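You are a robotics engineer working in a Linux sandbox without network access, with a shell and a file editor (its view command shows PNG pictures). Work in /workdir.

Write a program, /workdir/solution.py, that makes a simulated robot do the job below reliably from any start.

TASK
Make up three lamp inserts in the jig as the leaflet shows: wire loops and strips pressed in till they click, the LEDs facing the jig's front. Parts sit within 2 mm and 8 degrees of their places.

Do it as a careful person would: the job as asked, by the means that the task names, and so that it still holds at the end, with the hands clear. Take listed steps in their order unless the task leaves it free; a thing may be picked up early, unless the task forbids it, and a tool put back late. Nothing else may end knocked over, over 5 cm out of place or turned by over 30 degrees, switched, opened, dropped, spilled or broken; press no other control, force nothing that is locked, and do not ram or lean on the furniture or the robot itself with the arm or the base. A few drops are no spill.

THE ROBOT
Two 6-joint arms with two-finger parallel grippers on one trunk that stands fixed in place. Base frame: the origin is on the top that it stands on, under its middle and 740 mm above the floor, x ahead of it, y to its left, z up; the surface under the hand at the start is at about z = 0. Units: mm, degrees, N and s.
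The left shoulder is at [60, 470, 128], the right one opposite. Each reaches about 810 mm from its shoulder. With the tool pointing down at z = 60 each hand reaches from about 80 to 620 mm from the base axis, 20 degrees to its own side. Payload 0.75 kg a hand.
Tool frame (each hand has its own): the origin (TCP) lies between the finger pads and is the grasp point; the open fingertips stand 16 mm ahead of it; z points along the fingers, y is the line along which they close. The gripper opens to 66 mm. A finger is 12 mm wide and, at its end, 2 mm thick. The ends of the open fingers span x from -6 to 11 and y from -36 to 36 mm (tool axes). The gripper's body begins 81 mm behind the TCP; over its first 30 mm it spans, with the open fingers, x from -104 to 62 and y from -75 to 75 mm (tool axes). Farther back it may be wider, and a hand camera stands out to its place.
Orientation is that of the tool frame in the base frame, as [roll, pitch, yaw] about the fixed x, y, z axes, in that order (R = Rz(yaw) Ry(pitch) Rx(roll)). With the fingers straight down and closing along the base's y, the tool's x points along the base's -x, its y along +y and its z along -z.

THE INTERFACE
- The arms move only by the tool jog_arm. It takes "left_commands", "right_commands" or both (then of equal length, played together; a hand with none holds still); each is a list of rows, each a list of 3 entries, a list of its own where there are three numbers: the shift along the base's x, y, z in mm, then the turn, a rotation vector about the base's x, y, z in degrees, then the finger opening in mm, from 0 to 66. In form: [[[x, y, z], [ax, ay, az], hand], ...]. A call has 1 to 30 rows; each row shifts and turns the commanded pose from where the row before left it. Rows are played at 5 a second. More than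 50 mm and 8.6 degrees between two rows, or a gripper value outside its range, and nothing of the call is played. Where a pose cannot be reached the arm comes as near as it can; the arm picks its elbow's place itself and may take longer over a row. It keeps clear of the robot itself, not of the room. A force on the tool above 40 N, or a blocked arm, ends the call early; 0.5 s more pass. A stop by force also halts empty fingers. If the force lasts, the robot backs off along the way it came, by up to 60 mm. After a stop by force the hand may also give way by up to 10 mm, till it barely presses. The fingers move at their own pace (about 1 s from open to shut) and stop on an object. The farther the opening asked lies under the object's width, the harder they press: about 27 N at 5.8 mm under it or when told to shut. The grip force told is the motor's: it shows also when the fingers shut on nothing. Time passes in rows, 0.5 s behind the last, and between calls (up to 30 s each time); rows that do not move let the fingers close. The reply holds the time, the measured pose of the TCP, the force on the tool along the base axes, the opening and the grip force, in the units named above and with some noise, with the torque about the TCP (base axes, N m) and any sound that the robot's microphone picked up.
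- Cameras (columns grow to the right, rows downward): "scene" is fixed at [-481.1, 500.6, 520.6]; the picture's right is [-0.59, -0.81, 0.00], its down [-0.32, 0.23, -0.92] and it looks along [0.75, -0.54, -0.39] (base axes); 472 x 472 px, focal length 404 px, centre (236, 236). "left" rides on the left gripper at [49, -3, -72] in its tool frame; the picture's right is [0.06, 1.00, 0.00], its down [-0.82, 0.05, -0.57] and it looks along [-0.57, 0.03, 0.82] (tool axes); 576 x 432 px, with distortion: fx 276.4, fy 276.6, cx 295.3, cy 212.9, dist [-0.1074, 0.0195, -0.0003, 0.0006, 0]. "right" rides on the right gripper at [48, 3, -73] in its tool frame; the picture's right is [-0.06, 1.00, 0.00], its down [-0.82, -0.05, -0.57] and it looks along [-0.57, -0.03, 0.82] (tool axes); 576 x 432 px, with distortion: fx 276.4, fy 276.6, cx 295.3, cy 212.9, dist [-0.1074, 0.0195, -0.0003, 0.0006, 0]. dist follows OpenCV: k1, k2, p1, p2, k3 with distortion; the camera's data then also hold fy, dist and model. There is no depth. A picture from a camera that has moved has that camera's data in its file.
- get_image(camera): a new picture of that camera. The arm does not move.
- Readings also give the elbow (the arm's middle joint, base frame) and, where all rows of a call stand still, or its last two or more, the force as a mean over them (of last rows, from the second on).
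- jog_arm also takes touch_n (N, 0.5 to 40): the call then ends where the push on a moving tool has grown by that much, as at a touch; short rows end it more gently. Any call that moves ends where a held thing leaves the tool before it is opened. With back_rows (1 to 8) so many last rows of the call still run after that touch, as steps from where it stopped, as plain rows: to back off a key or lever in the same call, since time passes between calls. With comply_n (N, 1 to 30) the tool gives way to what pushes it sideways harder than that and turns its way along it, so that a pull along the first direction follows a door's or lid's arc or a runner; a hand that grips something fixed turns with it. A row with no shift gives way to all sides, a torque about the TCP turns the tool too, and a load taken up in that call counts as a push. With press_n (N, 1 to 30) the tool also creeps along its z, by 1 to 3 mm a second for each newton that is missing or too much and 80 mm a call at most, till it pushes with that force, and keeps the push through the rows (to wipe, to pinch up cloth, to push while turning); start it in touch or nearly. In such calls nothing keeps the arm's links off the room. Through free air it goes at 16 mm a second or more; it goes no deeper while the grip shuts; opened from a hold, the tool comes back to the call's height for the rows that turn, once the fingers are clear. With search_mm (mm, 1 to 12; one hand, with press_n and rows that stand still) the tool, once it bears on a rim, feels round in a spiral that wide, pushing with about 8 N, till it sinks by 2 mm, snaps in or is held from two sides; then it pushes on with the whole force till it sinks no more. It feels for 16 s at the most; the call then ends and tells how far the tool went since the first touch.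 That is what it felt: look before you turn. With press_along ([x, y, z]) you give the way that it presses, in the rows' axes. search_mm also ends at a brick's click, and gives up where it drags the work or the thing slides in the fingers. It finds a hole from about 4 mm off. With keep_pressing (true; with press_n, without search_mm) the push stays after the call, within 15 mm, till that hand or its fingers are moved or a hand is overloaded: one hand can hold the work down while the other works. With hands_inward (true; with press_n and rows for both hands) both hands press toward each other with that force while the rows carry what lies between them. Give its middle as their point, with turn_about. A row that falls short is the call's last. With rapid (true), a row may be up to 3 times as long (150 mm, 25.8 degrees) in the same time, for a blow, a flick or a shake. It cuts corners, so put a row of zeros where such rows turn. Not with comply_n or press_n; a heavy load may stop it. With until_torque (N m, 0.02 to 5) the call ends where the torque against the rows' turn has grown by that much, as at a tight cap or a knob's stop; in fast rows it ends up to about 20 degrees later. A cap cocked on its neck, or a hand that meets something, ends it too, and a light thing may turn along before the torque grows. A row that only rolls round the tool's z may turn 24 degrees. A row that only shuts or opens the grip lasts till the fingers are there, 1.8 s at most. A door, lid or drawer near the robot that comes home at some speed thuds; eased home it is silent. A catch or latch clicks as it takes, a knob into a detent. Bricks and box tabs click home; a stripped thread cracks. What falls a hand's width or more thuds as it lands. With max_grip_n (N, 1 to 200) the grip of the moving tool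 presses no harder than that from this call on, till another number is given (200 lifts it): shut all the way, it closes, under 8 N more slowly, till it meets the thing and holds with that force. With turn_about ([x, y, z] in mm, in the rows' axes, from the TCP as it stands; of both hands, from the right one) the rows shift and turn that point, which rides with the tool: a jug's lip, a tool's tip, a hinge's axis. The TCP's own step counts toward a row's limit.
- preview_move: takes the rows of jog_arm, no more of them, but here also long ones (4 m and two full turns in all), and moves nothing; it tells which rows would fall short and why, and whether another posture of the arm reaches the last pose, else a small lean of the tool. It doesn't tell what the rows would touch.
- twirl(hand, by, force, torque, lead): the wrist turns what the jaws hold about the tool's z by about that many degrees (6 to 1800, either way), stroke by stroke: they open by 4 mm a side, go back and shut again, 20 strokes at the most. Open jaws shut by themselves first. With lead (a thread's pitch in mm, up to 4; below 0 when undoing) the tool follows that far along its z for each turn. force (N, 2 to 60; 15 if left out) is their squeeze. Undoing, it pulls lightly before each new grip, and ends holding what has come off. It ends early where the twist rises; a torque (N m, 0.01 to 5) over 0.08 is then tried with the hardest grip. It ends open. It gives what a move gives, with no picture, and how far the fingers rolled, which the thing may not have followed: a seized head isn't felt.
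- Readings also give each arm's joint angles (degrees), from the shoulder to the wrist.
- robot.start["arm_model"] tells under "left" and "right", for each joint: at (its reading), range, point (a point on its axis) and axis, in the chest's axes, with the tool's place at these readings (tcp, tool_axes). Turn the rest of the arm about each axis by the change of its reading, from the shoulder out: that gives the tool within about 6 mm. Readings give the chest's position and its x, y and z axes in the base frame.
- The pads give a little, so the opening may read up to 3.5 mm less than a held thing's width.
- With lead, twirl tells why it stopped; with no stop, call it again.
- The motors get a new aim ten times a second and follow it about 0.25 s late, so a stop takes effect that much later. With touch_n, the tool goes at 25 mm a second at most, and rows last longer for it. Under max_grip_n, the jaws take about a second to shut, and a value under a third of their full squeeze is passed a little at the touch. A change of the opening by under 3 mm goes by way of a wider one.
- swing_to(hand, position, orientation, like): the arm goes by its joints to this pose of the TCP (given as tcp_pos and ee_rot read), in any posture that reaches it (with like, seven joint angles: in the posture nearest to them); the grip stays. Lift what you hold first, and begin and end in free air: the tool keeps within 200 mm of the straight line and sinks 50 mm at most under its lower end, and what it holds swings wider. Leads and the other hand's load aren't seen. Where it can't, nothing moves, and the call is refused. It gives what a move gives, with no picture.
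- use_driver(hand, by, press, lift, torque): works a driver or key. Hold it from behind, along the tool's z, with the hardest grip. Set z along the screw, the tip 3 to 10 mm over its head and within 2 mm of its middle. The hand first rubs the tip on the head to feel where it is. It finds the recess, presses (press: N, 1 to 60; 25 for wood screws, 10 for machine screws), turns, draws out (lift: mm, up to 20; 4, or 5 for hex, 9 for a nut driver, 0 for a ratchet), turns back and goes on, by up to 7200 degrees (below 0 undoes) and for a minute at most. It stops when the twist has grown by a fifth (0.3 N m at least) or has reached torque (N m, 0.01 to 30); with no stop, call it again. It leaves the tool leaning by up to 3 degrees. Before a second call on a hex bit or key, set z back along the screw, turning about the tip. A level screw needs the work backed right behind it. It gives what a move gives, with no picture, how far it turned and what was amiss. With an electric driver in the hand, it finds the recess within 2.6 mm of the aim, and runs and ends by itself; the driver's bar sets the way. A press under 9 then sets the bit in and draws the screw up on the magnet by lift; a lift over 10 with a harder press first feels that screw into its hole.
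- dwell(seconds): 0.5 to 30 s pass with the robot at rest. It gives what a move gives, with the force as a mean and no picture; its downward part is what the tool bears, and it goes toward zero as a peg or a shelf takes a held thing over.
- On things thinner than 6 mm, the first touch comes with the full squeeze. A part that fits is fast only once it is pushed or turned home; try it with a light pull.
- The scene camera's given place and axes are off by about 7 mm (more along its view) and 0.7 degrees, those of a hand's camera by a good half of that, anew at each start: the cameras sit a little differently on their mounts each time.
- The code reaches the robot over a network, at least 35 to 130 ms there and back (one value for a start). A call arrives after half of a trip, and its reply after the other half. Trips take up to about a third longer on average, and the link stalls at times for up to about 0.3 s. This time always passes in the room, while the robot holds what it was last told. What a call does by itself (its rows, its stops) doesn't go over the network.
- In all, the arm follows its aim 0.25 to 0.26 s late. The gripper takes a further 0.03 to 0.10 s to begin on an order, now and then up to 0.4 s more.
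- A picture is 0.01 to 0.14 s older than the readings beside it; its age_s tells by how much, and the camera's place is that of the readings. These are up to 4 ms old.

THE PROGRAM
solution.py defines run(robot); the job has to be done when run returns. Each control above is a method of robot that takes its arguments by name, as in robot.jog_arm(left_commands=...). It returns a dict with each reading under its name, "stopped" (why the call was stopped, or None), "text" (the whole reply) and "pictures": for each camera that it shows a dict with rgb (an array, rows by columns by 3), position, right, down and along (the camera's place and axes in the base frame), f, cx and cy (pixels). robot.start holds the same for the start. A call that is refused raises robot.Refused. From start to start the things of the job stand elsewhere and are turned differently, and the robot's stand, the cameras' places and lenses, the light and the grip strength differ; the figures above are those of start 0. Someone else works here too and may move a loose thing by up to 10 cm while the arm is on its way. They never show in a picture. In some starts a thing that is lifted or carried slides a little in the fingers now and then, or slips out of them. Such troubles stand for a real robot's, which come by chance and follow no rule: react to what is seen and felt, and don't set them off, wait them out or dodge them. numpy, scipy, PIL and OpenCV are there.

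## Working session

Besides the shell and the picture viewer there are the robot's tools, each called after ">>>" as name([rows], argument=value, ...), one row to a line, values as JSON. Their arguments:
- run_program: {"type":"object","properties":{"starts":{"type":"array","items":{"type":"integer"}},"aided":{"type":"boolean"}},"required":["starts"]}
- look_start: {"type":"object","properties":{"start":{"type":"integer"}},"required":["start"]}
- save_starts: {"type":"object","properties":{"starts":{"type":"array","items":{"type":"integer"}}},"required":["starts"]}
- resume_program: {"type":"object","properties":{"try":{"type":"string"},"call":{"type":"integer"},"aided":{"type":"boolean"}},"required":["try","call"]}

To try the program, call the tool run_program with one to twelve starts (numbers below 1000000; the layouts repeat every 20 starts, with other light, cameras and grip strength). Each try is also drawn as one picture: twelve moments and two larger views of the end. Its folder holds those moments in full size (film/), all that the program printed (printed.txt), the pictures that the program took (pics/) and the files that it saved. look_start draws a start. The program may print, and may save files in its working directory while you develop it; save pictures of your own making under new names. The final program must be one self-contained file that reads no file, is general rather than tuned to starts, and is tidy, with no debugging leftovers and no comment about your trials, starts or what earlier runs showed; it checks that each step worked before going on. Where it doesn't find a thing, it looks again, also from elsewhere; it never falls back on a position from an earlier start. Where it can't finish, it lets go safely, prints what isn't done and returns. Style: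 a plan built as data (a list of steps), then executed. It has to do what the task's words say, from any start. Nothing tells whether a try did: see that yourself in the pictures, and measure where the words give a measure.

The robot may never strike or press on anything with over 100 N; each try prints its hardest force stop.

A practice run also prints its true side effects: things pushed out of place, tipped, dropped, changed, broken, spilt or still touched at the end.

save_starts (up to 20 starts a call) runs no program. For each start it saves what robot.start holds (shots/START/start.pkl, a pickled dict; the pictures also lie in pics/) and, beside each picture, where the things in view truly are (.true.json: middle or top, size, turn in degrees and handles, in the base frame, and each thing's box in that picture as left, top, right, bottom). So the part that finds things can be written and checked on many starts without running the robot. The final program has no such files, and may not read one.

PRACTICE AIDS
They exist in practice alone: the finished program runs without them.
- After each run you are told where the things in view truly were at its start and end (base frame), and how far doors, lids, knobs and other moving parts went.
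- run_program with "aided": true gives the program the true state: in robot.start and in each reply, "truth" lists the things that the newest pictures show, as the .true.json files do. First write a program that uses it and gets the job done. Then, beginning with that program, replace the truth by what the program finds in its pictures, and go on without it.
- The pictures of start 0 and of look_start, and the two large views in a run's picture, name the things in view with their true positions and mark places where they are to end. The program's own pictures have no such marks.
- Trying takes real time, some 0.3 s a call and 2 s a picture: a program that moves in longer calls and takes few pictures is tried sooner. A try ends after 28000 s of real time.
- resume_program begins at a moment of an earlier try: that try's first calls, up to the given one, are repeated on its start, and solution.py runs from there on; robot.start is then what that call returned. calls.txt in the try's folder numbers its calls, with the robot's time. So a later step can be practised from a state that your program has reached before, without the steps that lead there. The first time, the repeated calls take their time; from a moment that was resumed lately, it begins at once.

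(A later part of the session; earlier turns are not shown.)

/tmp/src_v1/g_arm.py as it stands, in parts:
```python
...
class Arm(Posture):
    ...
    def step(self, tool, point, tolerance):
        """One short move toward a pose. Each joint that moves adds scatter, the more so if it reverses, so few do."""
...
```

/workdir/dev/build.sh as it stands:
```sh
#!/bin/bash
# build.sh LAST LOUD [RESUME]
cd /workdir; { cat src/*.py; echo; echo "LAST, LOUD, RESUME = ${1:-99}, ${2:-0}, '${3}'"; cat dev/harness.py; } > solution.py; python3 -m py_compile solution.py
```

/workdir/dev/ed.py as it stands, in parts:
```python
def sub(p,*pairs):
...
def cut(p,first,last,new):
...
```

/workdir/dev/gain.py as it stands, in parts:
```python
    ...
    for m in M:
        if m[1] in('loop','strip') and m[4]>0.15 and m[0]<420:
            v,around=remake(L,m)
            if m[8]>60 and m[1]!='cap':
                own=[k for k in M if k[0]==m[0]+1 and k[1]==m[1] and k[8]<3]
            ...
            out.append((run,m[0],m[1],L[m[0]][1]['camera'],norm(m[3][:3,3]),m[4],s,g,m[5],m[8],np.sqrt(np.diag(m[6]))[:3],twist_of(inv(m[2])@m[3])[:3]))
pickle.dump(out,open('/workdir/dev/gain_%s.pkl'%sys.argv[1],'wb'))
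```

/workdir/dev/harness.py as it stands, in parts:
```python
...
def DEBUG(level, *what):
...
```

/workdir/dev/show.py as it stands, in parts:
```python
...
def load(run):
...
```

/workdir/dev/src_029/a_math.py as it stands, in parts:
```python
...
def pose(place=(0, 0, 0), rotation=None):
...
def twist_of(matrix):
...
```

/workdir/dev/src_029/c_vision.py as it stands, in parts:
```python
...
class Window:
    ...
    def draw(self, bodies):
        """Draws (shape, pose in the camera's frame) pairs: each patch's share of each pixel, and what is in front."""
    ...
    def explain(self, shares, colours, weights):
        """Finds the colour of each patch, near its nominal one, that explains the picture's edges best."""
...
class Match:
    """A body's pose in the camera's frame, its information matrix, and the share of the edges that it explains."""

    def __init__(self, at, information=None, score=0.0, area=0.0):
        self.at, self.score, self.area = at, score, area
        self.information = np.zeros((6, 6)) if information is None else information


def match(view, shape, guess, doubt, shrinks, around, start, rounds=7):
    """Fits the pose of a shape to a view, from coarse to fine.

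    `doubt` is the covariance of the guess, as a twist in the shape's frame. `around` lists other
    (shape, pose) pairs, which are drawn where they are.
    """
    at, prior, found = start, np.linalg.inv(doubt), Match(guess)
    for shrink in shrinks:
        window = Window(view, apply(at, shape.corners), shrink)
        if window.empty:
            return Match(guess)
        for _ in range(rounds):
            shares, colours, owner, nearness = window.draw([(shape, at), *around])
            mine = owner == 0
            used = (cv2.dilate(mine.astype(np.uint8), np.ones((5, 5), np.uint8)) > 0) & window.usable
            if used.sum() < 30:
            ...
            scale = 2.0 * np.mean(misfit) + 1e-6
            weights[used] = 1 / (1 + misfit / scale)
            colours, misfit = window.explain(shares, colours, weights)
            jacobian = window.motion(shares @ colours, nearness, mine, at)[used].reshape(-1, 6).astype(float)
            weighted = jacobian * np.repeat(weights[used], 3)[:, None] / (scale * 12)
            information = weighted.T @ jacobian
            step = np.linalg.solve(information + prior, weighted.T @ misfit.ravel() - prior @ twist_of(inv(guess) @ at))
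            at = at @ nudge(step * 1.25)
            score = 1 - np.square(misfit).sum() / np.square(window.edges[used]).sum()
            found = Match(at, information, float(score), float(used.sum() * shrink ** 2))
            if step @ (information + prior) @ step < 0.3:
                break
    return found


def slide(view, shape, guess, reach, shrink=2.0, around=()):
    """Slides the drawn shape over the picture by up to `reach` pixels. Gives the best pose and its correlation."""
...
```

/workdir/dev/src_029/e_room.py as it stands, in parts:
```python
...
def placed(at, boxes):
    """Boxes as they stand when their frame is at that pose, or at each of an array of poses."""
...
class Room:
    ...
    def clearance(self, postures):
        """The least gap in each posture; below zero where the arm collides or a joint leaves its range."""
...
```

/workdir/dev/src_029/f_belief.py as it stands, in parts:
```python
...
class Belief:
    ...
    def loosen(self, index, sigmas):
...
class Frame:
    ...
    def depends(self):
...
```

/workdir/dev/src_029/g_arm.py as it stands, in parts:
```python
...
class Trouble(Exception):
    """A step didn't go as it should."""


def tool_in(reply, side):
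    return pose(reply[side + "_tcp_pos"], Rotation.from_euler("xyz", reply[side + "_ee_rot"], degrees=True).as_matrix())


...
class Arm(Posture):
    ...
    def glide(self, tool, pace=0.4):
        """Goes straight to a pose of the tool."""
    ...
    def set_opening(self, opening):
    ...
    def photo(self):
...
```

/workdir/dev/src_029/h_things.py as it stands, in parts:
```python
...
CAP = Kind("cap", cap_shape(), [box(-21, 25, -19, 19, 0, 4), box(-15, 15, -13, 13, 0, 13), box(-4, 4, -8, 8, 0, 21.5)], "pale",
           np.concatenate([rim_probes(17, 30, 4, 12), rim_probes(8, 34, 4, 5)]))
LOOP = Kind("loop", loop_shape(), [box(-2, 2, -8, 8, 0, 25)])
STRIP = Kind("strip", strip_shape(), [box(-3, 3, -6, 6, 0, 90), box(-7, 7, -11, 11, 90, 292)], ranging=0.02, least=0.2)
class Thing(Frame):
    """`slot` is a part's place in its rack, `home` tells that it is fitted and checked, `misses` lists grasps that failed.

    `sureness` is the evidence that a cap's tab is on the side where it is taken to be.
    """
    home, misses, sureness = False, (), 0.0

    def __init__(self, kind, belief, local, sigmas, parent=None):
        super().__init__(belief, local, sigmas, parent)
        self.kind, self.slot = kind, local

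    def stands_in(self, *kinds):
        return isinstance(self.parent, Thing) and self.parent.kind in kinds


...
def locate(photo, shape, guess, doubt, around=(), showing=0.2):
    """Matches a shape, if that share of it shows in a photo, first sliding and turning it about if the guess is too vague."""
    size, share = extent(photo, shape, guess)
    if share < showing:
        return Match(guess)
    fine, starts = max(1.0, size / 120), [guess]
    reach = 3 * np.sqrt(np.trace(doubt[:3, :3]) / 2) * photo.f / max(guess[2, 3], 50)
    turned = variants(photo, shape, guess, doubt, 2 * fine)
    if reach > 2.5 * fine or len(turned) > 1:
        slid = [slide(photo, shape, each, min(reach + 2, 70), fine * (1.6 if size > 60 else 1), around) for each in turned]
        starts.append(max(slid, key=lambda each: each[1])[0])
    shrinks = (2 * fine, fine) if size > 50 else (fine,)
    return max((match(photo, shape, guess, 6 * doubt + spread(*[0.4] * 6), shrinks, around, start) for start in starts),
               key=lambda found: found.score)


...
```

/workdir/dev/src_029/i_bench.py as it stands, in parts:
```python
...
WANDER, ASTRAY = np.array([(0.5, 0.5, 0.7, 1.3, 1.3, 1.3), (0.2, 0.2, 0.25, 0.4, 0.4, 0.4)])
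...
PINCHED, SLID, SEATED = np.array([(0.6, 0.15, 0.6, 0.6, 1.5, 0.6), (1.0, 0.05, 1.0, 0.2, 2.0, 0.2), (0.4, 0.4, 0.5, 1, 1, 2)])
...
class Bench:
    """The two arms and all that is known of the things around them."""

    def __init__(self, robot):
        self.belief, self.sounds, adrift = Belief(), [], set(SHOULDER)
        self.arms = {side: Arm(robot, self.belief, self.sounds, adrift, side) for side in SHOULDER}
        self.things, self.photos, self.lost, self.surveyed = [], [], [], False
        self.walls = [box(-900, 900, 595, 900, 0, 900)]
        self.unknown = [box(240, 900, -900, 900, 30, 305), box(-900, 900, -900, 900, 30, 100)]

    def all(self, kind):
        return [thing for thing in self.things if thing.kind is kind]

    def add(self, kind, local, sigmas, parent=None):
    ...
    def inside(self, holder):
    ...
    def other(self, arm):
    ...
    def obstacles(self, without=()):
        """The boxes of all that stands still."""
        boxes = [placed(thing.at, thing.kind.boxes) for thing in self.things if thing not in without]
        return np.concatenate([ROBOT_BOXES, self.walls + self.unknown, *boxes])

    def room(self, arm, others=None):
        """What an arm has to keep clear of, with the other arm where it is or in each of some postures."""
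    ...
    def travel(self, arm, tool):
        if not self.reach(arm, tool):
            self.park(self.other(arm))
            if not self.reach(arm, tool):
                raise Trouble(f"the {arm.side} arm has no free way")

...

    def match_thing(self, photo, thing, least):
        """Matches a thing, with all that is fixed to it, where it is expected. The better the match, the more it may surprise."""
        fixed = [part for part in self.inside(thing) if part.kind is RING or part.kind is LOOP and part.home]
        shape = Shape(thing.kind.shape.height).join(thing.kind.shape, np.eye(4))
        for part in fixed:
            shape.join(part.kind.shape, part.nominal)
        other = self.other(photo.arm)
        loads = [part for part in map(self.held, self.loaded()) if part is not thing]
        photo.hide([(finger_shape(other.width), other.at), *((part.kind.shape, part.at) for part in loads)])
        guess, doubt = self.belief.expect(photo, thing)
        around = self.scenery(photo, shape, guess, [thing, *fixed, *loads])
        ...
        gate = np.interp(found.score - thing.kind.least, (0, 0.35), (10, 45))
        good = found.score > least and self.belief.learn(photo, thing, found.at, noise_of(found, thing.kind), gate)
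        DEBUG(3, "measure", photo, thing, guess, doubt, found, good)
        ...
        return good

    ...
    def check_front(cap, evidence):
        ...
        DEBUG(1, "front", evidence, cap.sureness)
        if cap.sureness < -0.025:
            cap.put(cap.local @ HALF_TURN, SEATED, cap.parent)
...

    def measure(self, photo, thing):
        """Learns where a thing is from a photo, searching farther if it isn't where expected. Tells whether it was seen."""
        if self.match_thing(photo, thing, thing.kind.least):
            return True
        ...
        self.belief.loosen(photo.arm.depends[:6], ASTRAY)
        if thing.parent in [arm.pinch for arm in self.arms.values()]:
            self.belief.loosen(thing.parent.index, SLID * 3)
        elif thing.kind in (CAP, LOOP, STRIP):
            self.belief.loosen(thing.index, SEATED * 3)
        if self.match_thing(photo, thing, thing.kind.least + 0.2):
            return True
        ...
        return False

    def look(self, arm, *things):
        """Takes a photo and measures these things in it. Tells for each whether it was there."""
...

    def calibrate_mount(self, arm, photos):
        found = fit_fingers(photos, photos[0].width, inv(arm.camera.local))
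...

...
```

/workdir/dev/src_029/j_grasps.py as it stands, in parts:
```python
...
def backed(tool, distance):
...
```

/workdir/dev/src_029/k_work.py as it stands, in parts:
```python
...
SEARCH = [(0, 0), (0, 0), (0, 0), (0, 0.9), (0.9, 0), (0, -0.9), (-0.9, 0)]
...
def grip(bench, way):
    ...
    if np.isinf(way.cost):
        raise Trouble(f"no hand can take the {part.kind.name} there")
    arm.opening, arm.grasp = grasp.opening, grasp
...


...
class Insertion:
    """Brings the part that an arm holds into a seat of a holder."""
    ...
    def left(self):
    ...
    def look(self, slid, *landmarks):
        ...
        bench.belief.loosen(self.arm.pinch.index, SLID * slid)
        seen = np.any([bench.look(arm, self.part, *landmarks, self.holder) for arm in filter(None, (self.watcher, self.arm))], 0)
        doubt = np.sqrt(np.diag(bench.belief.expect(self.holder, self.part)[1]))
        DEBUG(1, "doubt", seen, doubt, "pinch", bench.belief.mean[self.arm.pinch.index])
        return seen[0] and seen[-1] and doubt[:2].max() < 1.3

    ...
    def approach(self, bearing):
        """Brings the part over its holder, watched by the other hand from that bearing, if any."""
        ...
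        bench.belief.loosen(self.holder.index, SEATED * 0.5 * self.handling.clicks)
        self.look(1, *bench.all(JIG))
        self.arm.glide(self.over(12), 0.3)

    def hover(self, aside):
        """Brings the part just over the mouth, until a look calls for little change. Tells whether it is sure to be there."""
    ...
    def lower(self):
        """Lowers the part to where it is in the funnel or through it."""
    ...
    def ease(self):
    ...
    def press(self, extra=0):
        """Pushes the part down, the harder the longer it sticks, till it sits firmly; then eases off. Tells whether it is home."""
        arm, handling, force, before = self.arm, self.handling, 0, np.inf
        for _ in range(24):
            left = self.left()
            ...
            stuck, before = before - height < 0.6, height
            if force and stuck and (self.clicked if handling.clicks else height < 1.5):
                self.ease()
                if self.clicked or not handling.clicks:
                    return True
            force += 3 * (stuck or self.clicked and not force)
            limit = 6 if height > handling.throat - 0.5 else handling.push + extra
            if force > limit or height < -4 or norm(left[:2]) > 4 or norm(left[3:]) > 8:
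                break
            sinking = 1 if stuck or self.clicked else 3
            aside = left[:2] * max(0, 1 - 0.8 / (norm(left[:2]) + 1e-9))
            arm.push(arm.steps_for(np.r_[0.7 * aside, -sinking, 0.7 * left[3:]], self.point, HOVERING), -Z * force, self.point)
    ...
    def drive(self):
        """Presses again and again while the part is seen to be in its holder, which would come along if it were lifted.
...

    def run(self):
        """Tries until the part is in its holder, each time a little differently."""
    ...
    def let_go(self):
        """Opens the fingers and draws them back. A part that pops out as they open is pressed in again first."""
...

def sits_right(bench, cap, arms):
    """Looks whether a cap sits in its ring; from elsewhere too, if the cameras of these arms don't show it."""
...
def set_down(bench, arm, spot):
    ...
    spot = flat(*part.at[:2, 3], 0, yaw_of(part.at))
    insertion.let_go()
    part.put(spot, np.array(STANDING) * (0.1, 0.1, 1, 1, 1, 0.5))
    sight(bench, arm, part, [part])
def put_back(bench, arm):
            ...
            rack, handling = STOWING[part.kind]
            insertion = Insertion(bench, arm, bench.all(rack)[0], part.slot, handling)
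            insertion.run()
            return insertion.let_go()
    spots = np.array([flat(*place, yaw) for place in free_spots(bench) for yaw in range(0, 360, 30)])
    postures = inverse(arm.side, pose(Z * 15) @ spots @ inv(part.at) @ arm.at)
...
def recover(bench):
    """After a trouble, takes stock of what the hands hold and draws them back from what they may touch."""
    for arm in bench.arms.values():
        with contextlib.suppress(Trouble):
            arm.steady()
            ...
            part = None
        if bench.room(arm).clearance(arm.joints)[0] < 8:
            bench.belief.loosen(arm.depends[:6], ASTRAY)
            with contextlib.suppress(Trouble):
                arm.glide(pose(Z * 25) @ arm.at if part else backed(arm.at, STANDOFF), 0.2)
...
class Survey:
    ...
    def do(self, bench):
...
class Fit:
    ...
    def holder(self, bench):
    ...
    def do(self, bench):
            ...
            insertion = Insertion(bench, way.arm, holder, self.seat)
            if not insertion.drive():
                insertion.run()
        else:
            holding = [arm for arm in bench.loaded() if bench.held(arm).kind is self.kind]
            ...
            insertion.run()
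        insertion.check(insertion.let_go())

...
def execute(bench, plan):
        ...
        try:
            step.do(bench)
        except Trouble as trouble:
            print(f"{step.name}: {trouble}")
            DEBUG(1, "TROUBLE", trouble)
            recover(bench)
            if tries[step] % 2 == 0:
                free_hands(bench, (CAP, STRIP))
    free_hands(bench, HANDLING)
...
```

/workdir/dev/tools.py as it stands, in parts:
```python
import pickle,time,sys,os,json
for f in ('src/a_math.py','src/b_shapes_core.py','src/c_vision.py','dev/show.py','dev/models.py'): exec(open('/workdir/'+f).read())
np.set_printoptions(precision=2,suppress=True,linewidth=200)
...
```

```bash
cd /workdir && cat > /tmp/e.py <<'EOF'
exec(open('dev/ed.py').read())
sub('src/c_vision.py',
('''    """A body's pose in the camera's frame, its information matrix, and the share of the edges that it explains."""

    def __init__(self, at, information=None, score=0.0, area=0.0):
        self.at, self.score, self.area = at, score, area
''','''    """A body's pose in the camera's frame, its information matrix, and the share of the edges that it explains.

    `gain` is that share among the edges which the things around it don't explain on their own.
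    """

    def __init__(self, at, information=None, score=0.0, gain=0.0, area=0.0):
        self.at, self.score, self.gain, self.area = at, score, gain, area
'''),
('''    at, prior, found = start, np.linalg.inv(doubt), Match(guess)
''','''    at, prior = start, np.linalg.inv(doubt)
'''),
('''            score = 1 - np.square(misfit).sum() / np.square(window.edges[used]).sum()
            found = Match(at, information, float(score), float(used.sum() * shrink ** 2))
            if step @ (information + prior) @ step < 0.3:
                break
    return found
''','''            if step @ (information + prior) @ step < 0.3:
                break
    without = window.explain(*window.draw(around)[:2], weights)[1] if around else window.edges[used]
    score, gain = (float(1 - np.square(misfit).sum() / np.square(edges).sum()) for edges in (window.edges[used], without))
    return Match(at, information, score, gain, float(used.sum() * shrink ** 2))
'''))
sub('src/h_things.py',
('''               key=lambda found: found.score)''','''               key=lambda found: found.score + found.gain)'''),
('''    """`slot` is a part's place in its rack, `home` tells that it is fitted and checked, `misses` lists grasps that failed.

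    `sureness` is the evidence that a cap's tab is on the side where it is taken to be.
    """
    home, misses, sureness = False, (), 0.0
''','''    """`slot` is a part's place in its rack, `home` tells that it is fitted and checked, `misses` lists grasps that failed.

    `sureness` is the evidence that a cap's tab is on the side where it is taken to be.
    """
    home, was_home, misses, sureness = False, False, (), 0.02
'''))
sub('src/g_arm.py',
('''    """A step didn't go as it should."""
''','''    """A step didn't go as it should."""


class Cramped(Trouble):
    """There is no room for a move."""
'''))
sub('src/i_bench.py',
('''    """The two arms and all that is known of the things around them."""
''','''    """The two arms and all that is known of the things around them.

    The things' boxes are generous; `daring` is how much of that may be given up where there is no other way.
    """
'''),
('''self.lost, self.surveyed = [], [], [], False''','''self.lost, self.surveyed, self.daring = [], [], [], False, 0'''),
('''        boxes = [placed(thing.at, thing.kind.boxes) for thing in self.things if thing not in without]
''','''        boxes = [placed(thing.at, thing.kind.boxes) for thing in self.things if thing not in without]
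        for each in boxes:
            each[:, 3, :2] -= self.daring
'''),
('''raise Trouble(f"the {arm.side} arm has no free way")''','''raise Cramped(f"the {arm.side} arm has no free way")'''),
('''        good = found.score > least and self.belief''','''        good = found.score > least and found.gain > 0.15 and self.belief'''),
('''        if cap.sureness < -0.025:''','''        if cap.sureness < -0.03:'''),
('''        if thing.parent in [arm.pinch for arm in self.arms.values()]:
            self.belief.loosen(thing.parent.index, SLID * 3)
        elif thing.kind in (CAP, LOOP, STRIP):
''','''        if thing.parent is photo.arm.pinch:
            self.belief.loosen(thing.parent.index, SLID * 3)
        elif thing.kind in (CAP, LOOP, STRIP) and thing.parent is not self.other(photo.arm).pinch:
'''))
sub('src/k_work.py',
('''raise Trouble(f"no hand can take''','''raise Cramped(f"no hand can take'''),
('''        seen = np.any([bench.look(arm, self.part, *landmarks, self.holder) for arm in filter(None, (self.watcher, self.arm))], 0)
''','''        seen = np.array(bench.look(self.arm, self.part, *landmarks, self.holder))[[0, -1]]
        if self.watcher:
            seen |= bench.look(self.watcher, *landmarks, self.holder, self.part)[:-3:-1]
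'''),
('''        return seen[0] and seen[-1] and doubt[:2].max() < 1.3''','''        return seen.all() and doubt[:2].max() < 1.3'''))
EOF
python3 /tmp/e.py; grep -n "doubt \[" runs/029_start4[2346]/notes.txt | sed 's/pinch.*//' | awk '{$1="";print}' | sed 's/  */ /g' | head -70
```

```text
 doubt [ True True True] [0.39 0.42 0.73 0.76 0.55 0.61]
 doubt [ True True] [0.22 0.41 0.65 0.66 0.48 0.5 ]
 doubt [ True True True] [0.34 0.43 0.64 0.7 0.53 0.55]
 doubt [ True True] [0.21 0.4 0.56 0.63 0.46 0.47]
 doubt [ True True] [0.2 0.46 0.67 0.72 0.45 0.49]
 doubt [ True True] [0.18 0.4 0.58 0.66 0.41 0.44]
 doubt [ True True True] [0.32 0.29 0.58 0.44 0.51 0.51]
 doubt [ True True] [0.34 0.2 0.62 0.38 0.47 0.44]
 doubt [ True True True] [0.34 0.57 0.6 1.96 0.7 0.74]
 doubt [ True True] [0.24 0.45 0.46 1.65 0.61 0.67]
 doubt [ True True True] [0.32 0.54 0.51 1.81 0.67 0.73]
 doubt [ True True] [0.23 0.53 0.51 1.79 0.59 0.67]
 doubt [ True True True] [0.37 0.5 0.67 1.91 0.68 0.73]
 doubt [ True True] [0.26 0.42 0.52 1.54 0.62 0.67]
 doubt [ True True True] [0.37 0.81 1. 2.27 0.67 0.73]
 doubt [ True True] [0.26 0.57 0.66 2.02 0.61 0.69]
 doubt [ True True True] [0.35 0.9 1.09 2.3 0.66 0.73]
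 doubt [ True True] [0.25 0.57 0.62 2.04 0.6 0.68]
 doubt [ True True True] [0.37 0.64 0.74 2.17 0.68 0.74]
 doubt [ True True] [0.25 0.53 0.61 2.08 0.61 0.7 ]
 doubt [ True True True] [0.63 0.65 0.56 0.91 0.58 0.84]
 doubt [ True True] [0.26 0.36 0.33 0.62 0.44 0.73]
 doubt [ True True True] [0.61 0.66 0.61 0.98 0.49 0.8 ]
 doubt [ True True] [0.24 0.35 0.32 0.61 0.38 0.68]
 doubt [ True True True] [0.61 0.57 0.52 0.82 0.48 0.78]
 doubt [ True True] [0.28 0.37 0.34 0.61 0.42 0.72]
 doubt [ True True True] [0.27 0.35 0.6 0.62 0.47 0.5 ]
 doubt [ True True] [0.2 0.32 0.52 0.55 0.41 0.42]
 doubt [ True True True] [0.29 0.32 0.64 0.66 0.48 0.51]
 doubt [ True True] [0.21 0.31 0.61 0.58 0.43 0.44]
 doubt [ True True True] [0.31 0.28 0.56 0.42 0.51 0.5 ]
 doubt [ True True] [0.34 0.2 0.63 0.36 0.48 0.43]
 doubt [ True True True] [0.34 0.48 0.55 1.85 0.68 0.74]
 doubt [ True True] [0.25 0.4 0.48 1.47 0.62 0.67]
 doubt [ True True True] [0.33 0.5 0.52 1.75 0.68 0.74]
 doubt [ True True] [0.25 0.53 0.53 1.68 0.6 0.68]
 doubt [ True True True] [0.32 0.5 0.57 1.75 0.68 0.74]
 doubt [ True True] [0.24 0.38 0.49 1.38 0.61 0.67]
 doubt [ True True True] [0.34 0.5 0.61 1.75 0.71 0.74]
 doubt [ True True] [0.26 0.46 0.51 1.67 0.63 0.68]
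 doubt [ True True True] [0.37 0.86 1.18 1.93 0.75 0.78]
 doubt [ True True] [0.28 0.56 0.74 1.64 0.68 0.7 ]
 doubt [ True True True] [0.33 0.72 0.72 2.23 0.7 0.76]
 doubt [ True True] [0.26 0.53 0.65 1.95 0.62 0.69]
 doubt [ True True True] [0.61 0.66 0.59 0.91 0.53 0.81]
 doubt [ True True] [0.26 0.34 0.32 0.61 0.43 0.72]
 doubt [ True True True] [0.56 0.51 0.53 0.75 0.48 0.76]
 doubt [ True True] [0.25 0.32 0.32 0.54 0.4 0.7 ]
 doubt [ True True True] [0.59 0.56 0.55 0.84 0.48 0.76]
 doubt [ True True] [0.3 0.32 0.33 0.55 0.43 0.72]
 doubt [ True True True] [0.31 0.32 0.63 0.6 0.53 0.5 ]
 doubt [ True True] [0.21 0.36 0.72 0.55 0.48 0.44]
 doubt [ True True True] [0.31 0.38 0.6 0.63 0.47 0.54]
 doubt [ True True] [0.2 0.35 0.51 0.57 0.42 0.45]
 doubt [ True True True] [0.32 0.29 0.56 0.44 0.53 0.5 ]
 doubt [ True True] [0.32 0.2 0.59 0.38 0.5 0.44]
 doubt [ True True True] [0.34 1.09 0.97 2.35 0.7 0.78]
 doubt [ True True] [0.26 1.06 0.98 2.29 0.62 0.72]
 doubt [ True True True] [0.33 1.17 0.94 2.37 0.7 0.79]
 doubt [ True True] [0.25 1.17 0.93 2.37 0.62 0.71]
 doubt [ True True True] [0.35 0.53 0.51 1.75 0.71 0.74]
 doubt [ True True] [0.26 0.51 0.44 1.69 0.63 0.68]
 doubt [ True True True] [0.33 0.51 0.63 1.77 0.68 0.74]
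 doubt [ True True] [0.25 0.38 0.4 1.44 0.6 0.68]
 doubt [ True True True] [0.35 0.5 0.57 1.8 0.7 0.74]
 doubt [ True True] [0.27 0.4 0.55 1.56 0.63 0.68]
 doubt [ True True True] [0.35 0.53 0.62 2.03 0.71 0.75]
 doubt [ True True] [0.26 0.53 0.61 1.96 0.63 0.69]
 doubt [ True True True] [0.58 0.6 0.53 0.85 0.51 0.77]
 doubt [ True True] [0.24 0.34 0.31 0.6 0.4 0.66]
```

```bash
cd /workdir && cat > /tmp/e.py <<'EOF'
exec(open('dev/ed.py').read())
sub('src/i_bench.py',
('''        if thing.parent is photo.arm.pinch:
            self.belief.loosen(thing.parent.index, SLID * 3)
        elif thing.kind in (CAP, LOOP, STRIP) and thing.parent is not self.other(photo.arm).pinch:
''','''        if thing.parent in [arm.pinch for arm in self.arms.values()]:
            self.belief.loosen(thing.parent.index, SLID * 3)
        elif thing.kind in (CAP, LOOP, STRIP):
'''),
('''    def match_thing(self, photo, thing, least):
''','''    def match_thing(self, photo, thing, stricter=0.0):
'''),
('''good = found.score > least and''','''good = found.score > thing.kind.least + stricter and'''),
('''self.match_thing(photo, thing, thing.kind.least):''','''self.match_thing(photo, thing):'''),
('''self.match_thing(photo, thing, thing.kind.least + 0.2):''','''self.match_thing(photo, thing, 0.2):'''))
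sub('src/k_work.py',
('''        seen = np.array(bench.look(self.arm, self.part, *landmarks, self.holder))[[0, -1]]
        if self.watcher:
            seen |= bench.look(self.watcher, *landmarks, self.holder, self.part)[:-3:-1]
''','''        part_seen, *_, holder_seen = bench.look(self.arm, self.part, *landmarks, self.holder)
        if self.watcher:
            holder_seen |= bench.look(self.watcher, *landmarks, self.holder)[-1]
            part_seen |= (bench.match_thing if part_seen else bench.measure)(bench.photo, self.part)
'''),
('''"doubt", seen, doubt''','''"doubt", part_seen, holder_seen, doubt'''),
('''        return seen.all() and doubt[:2].max() < 1.3''','''        return part_seen and holder_seen and doubt[:2].max() < 1.3'''),
('''        self.look(1, *bench.all(JIG))
''','''        if not self.look(1, *bench.all(JIG)):
            bench.distrust(2)
            self.look(1, *bench.all(JIG))
'''),
('''        arm, handling, force, before = self.arm, self.handling, 0, np.inf
''','''        arm, handling, force, before, clicked = self.arm, self.handling, 0, np.inf, False
'''),
('''            if force and stuck and (self.clicked if handling.clicks else height < 1.5):
                self.ease()
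                if self.clicked or not handling.clicks:
                    return True
            force += 3 * (stuck or self.clicked and not force)
''','''            if force and stuck and (clicked if handling.clicks else height < 1.5):
                self.ease()
                if self.clicked or not handling.clicks:
                    return True
            clicked = self.clicked
            force = max(force, 3) if clicked else force + 3 * stuck
'''),
('''            sinking = 1 if stuck or self.clicked else 3
''','''            sinking = 1 if stuck or clicked else np.clip(height + 0.5, 1, 3)
'''))
cut('src/k_work.py','    def run(self):','def sits_right','''    def release(self):
        """Opens the fingers, and shuts them again if the part pops out. Tells whether it has stayed in."""
        was_clicked = self.clicked
        self.arm.set_opening(self.arm.grasp.width + 7)
        if self.clicked or not was_clicked:
            return True
        self.arm.set_opening(0)
        self.look(3)
        return False

    def finish(self):
        """Presses the part home and lets go of it. Tells whether it has stayed in its holder."""
        for _ in range(3):
            if not self.drive():
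                break
            if self.release():
                self.leave()
                return True
        return False

    def leave(self):
        self.part.put(self.seat, SEATED, self.holder)
        self.arm.glide(backed(self.arm.at, STANDOFF), 0.2)

    def run(self):
        """Tries until the part is in its holder, each time a little differently."""
        bearings = {0: None, 2: 55, 5: 10} if self.part.kind is CAP else {0: 25, 3: 45, 5: 10}
        for attempt, aside in enumerate(SEARCH):
            if attempt in bearings and not self.clicked:
                self.approach(bearings[attempt])
            ready = self.clicked or self.hover(aside) or attempt > 2
            if ready and not self.clicked:
                self.lower()
            if ready and self.finish():
                return
            self.lift()
        raise Trouble(f"the {self.part.kind.name} doesn't go in")

    def lift(self):
        if not self.clicked:
            self.arm.glide(pose(Z * (self.left()[2] + self.handling.mouth + 10)) @ self.arm.at, 0.2)

    def check(self):
        """Looks whether the cap sits right, and counts whether the parts in it are all clicked in.

        If a click is missing after a pop, the other parts are in doubt until they have been pressed again.
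        """
        bench, part = self.bench, self.part
        cap, clicked = part if part.kind is CAP else self.holder, self.clicked
        bench.belief.loosen(cap.index, SEATED * self.handling.clicks)
        cap.home = sits_right(bench, cap, filter(None, (self.arm, self.watcher)))
        DEBUG(1, "seated", clicked, cap.home, twist_of(cap.local))
        if self.handling.clicks:
            mates, popped = bench.inside(cap), -1 in bench.sounds[self.earlier:]
            elsewhere = [each for each in bench.all(LOOP) + bench.all(STRIP) if each.home and each not in mates]
            complete = sum(bench.sounds) >= len(mates + elsewhere)
            for each in mates:
                each.home = complete or (clicked or each.was_home if each is part else each.home and not popped)
                each.was_home |= each.home
        for each in (cap, part):
            if not each.home:
                raise Trouble(f"the {each.kind.name} doesn't sit right")


''')
sub('src/k_work.py',
('''    insertion.let_go()
    part.put(spot''','''    insertion.release()
    insertion.leave()
    part.put(spot'''),
('''            insertion = Insertion(bench, arm, bench.all(rack)[0], part.slot, handling)
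            insertion.run()
            return insertion.let_go()
''','''            return Insertion(bench, arm, bench.all(rack)[0], part.slot, handling).run()
'''),
('''        if bench.room(arm).clearance(arm.joints)[0] < 8:
            bench.belief.loosen(arm.depends[:6], ASTRAY)
            with''','''        if bench.room(arm).clearance(arm.joints)[0] < 8:
            with'''),
('''    """After a trouble, takes stock of what the hands hold and draws them back from what they may touch."""
''','''    """After a trouble, takes stock of what the hands hold and draws them back from what they may touch."""
    bench.distrust(1.5)
'''),
('''            if not insertion.drive():
                insertion.run()
''','''            if not insertion.finish():
                insertion.lift()
                insertion.run()
'''),
('''        insertion.check(insertion.let_go())''','''        insertion.check()'''),
('''            step.do(bench)
        except Trouble as trouble:
            print(f"{step.name}: {trouble}")
            DEBUG(1, "TROUBLE", trouble)
''','''            step.do(bench)
            bench.daring = 0
        except Trouble as trouble:
            print(f"{step.name}: {trouble}")
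            DEBUG(1, "TROUBLE", trouble)
            bench.daring = min(bench.daring + 3 * isinstance(trouble, Cramped), 6)
'''))
sub('src/i_bench.py',
('''    def calibrate_mount(''','''    def distrust(self, times):
        """Doubts what has been learnt about the arms and their loads, so that a wrong belief doesn't last."""
        for arm in self.arms.values():
            self.belief.loosen(arm.depends[:6], ASTRAY * times)
            self.belief.loosen(arm.pinch.index, SLID * times)

    def calibrate_mount('''))
EOF
python3 /tmp/e.py; sed -n '/^class Insertion/,/^def sits_right/p' src/k_work.py | sed -n '95,175p'
```

```text
            DEBUG(1, "lower", self.left())
            arm.note_droop(np.sign(steps), 0.4)

    def ease(self):
        self.arm.push(np.zeros(6), -Z * 2, self.point)
        DEBUG(1, "eased", self.left(), self.clicked, self.arm.reply[self.arm.side + "_ft_force"])

    def press(self, extra=0):
        """Pushes the part down, the harder the longer it sticks, till it sits firmly; then eases off. Tells whether it is home."""
        arm, handling, force, before, clicked = self.arm, self.handling, 0, np.inf, False
        for _ in range(24):
            left = self.left()
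            height = -left[2]
            DEBUG(1, "press", force, left, self.clicked, arm.reply[arm.side + "_ft_force"])
            stuck, before = before - height < 0.6, height
            if force and stuck and (clicked if handling.clicks else height < 1.5):
                self.ease()
                if self.clicked or not handling.clicks:
                    return True
            clicked = self.clicked
            force = max(force, 3) if clicked else force + 3 * stuck
            limit = 6 if height > handling.throat - 0.5 else handling.push + extra
            if force > limit or height < -4 or norm(left[:2]) > 4 or norm(left[3:]) > 8:
                break
            sinking = 1 if stuck or clicked else np.clip(height + 0.5, 1, 3)
            aside = left[:2] * max(0, 1 - 0.8 / (norm(left[:2]) + 1e-9))
            arm.push(arm.steps_for(np.r_[0.7 * aside, -sinking, 0.7 * left[3:]], self.point, HOVERING), -Z * force, self.point)
        self.ease()
        return self.clicked

    def drive(self):
        """Presses again and again while the part is seen to be in its holder, which would come along if it were lifted.

        Tells whether it is in the holder.
        """
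        for extra in (0, 3, 6):
            if self.press(extra * self.handling.clicks):
                break
            self.bench.belief.loosen(self.arm.depends[:6], ASTRAY / 2)
            self.look(1)
            left = self.left()
            if -left[2] > self.handling.throat - 0.5 or norm(left[:2]) > 2.5 or norm(left[3:]) > 10:
                return False
        return True

    def release(self):
        """Opens the fingers, and shuts them again if the part pops out. Tells whether it has stayed in."""
        was_clicked = self.clicked
        self.arm.set_opening(self.arm.grasp.width + 7)
        if self.clicked or not was_clicked:
            return True
        self.arm.set_opening(0)
        self.look(3)
        return False

    def finish(self):
        """Presses the part home and lets go of it. Tells whether it has stayed in its holder."""
        for _ in range(3):
            if not self.drive():
                break
            if self.release():
                self.leave()
                return True
        return False

    def leave(self):
        self.part.put(self.seat, SEATED, self.holder)
        self.arm.glide(backed(self.arm.at, STANDOFF), 0.2)

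    def run(self):
        """Tries until the part is in its holder, each time a little differently."""
        bearings = {0: None, 2: 55, 5: 10} if self.part.kind is CAP else {0: 25, 3: 45, 5: 10}
        for attempt, aside in enumerate(SEARCH):
            if attempt in bearings and not self.clicked:
                self.approach(bearings[attempt])
            ready = self.clicked or self.hover(aside) or attempt > 2
            if ready and not self.clicked:
                self.lower()
            if ready and self.finish():
                return
            self.lift()
```

```bash
cd /workdir && sed -e "s/m\[1\] in('loop','strip') and/m[1] in('jig','ring','loop rack','strip rack') and m[5] and/" -e "s/if m\[8\]>60 and m\[1\]!='cap':/if False:/" -e "s/gain_%s.pkl/gainf_%s.pkl/" dev/gain.py > /tmp/gain2.py && export OMP_NUM_THREADS=1 && (python3 /tmp/gain2.py 029_start42 029_start43 029_start44 029_start46 & python3 /tmp/gain2.py 029_start49 029_start51 029_start48 029_start59; wait); python3 - <<'EOF'
import pickle,numpy as np
np.set_printoptions(precision=2,suppress=True,linewidth=200)
o=pickle.load(open('/workdir/dev/gainf_029_start42.pkl','rb'))+pickle.load(open('/workdir/dev/gainf_029_start49.pkl','rb'))
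for kind in('jig','ring','loop rack','strip rack'):
    a=np.array([(r[5],r[6],r[7]) for r in o if r[2]==kind])
    print(kind,len(a),'score',np.nanpercentile(a[:,0],[0,2,10,50,90]),'re',np.nanpercentile(a[:,1],[0,2,10,50,90]),'gain',np.nanpercentile(a[:,2],[0,2,10,50,90]))
EOF
```

```text
jig 162 score [0.43 0.55 0.6  0.76 0.85] re [0.52 0.6  0.74 0.82 0.88] gain [0.1  0.15 0.55 0.71 0.75]
ring 219 score [0.33 0.46 0.54 0.69 0.83] re [0.5  0.56 0.64 0.77 0.87] gain [0.29 0.34 0.42 0.56 0.7 ]
loop rack 96 score [0.47 0.49 0.56 0.68 0.81] re [0.53 0.56 0.58 0.68 0.8 ] gain [0.44 0.46 0.51 0.63 0.79]
strip rack 72 score [0.5  0.53 0.57 0.75 0.82] re [0.5  0.53 0.59 0.76 0.84] gain [0.49 0.52 0.58 0.75 0.83]
```

```bash
cd /workdir && dev/build.sh 99 0 && rm -rf dev/src_032 && cp -r src dev/src_032
```

```text
(no output)
```

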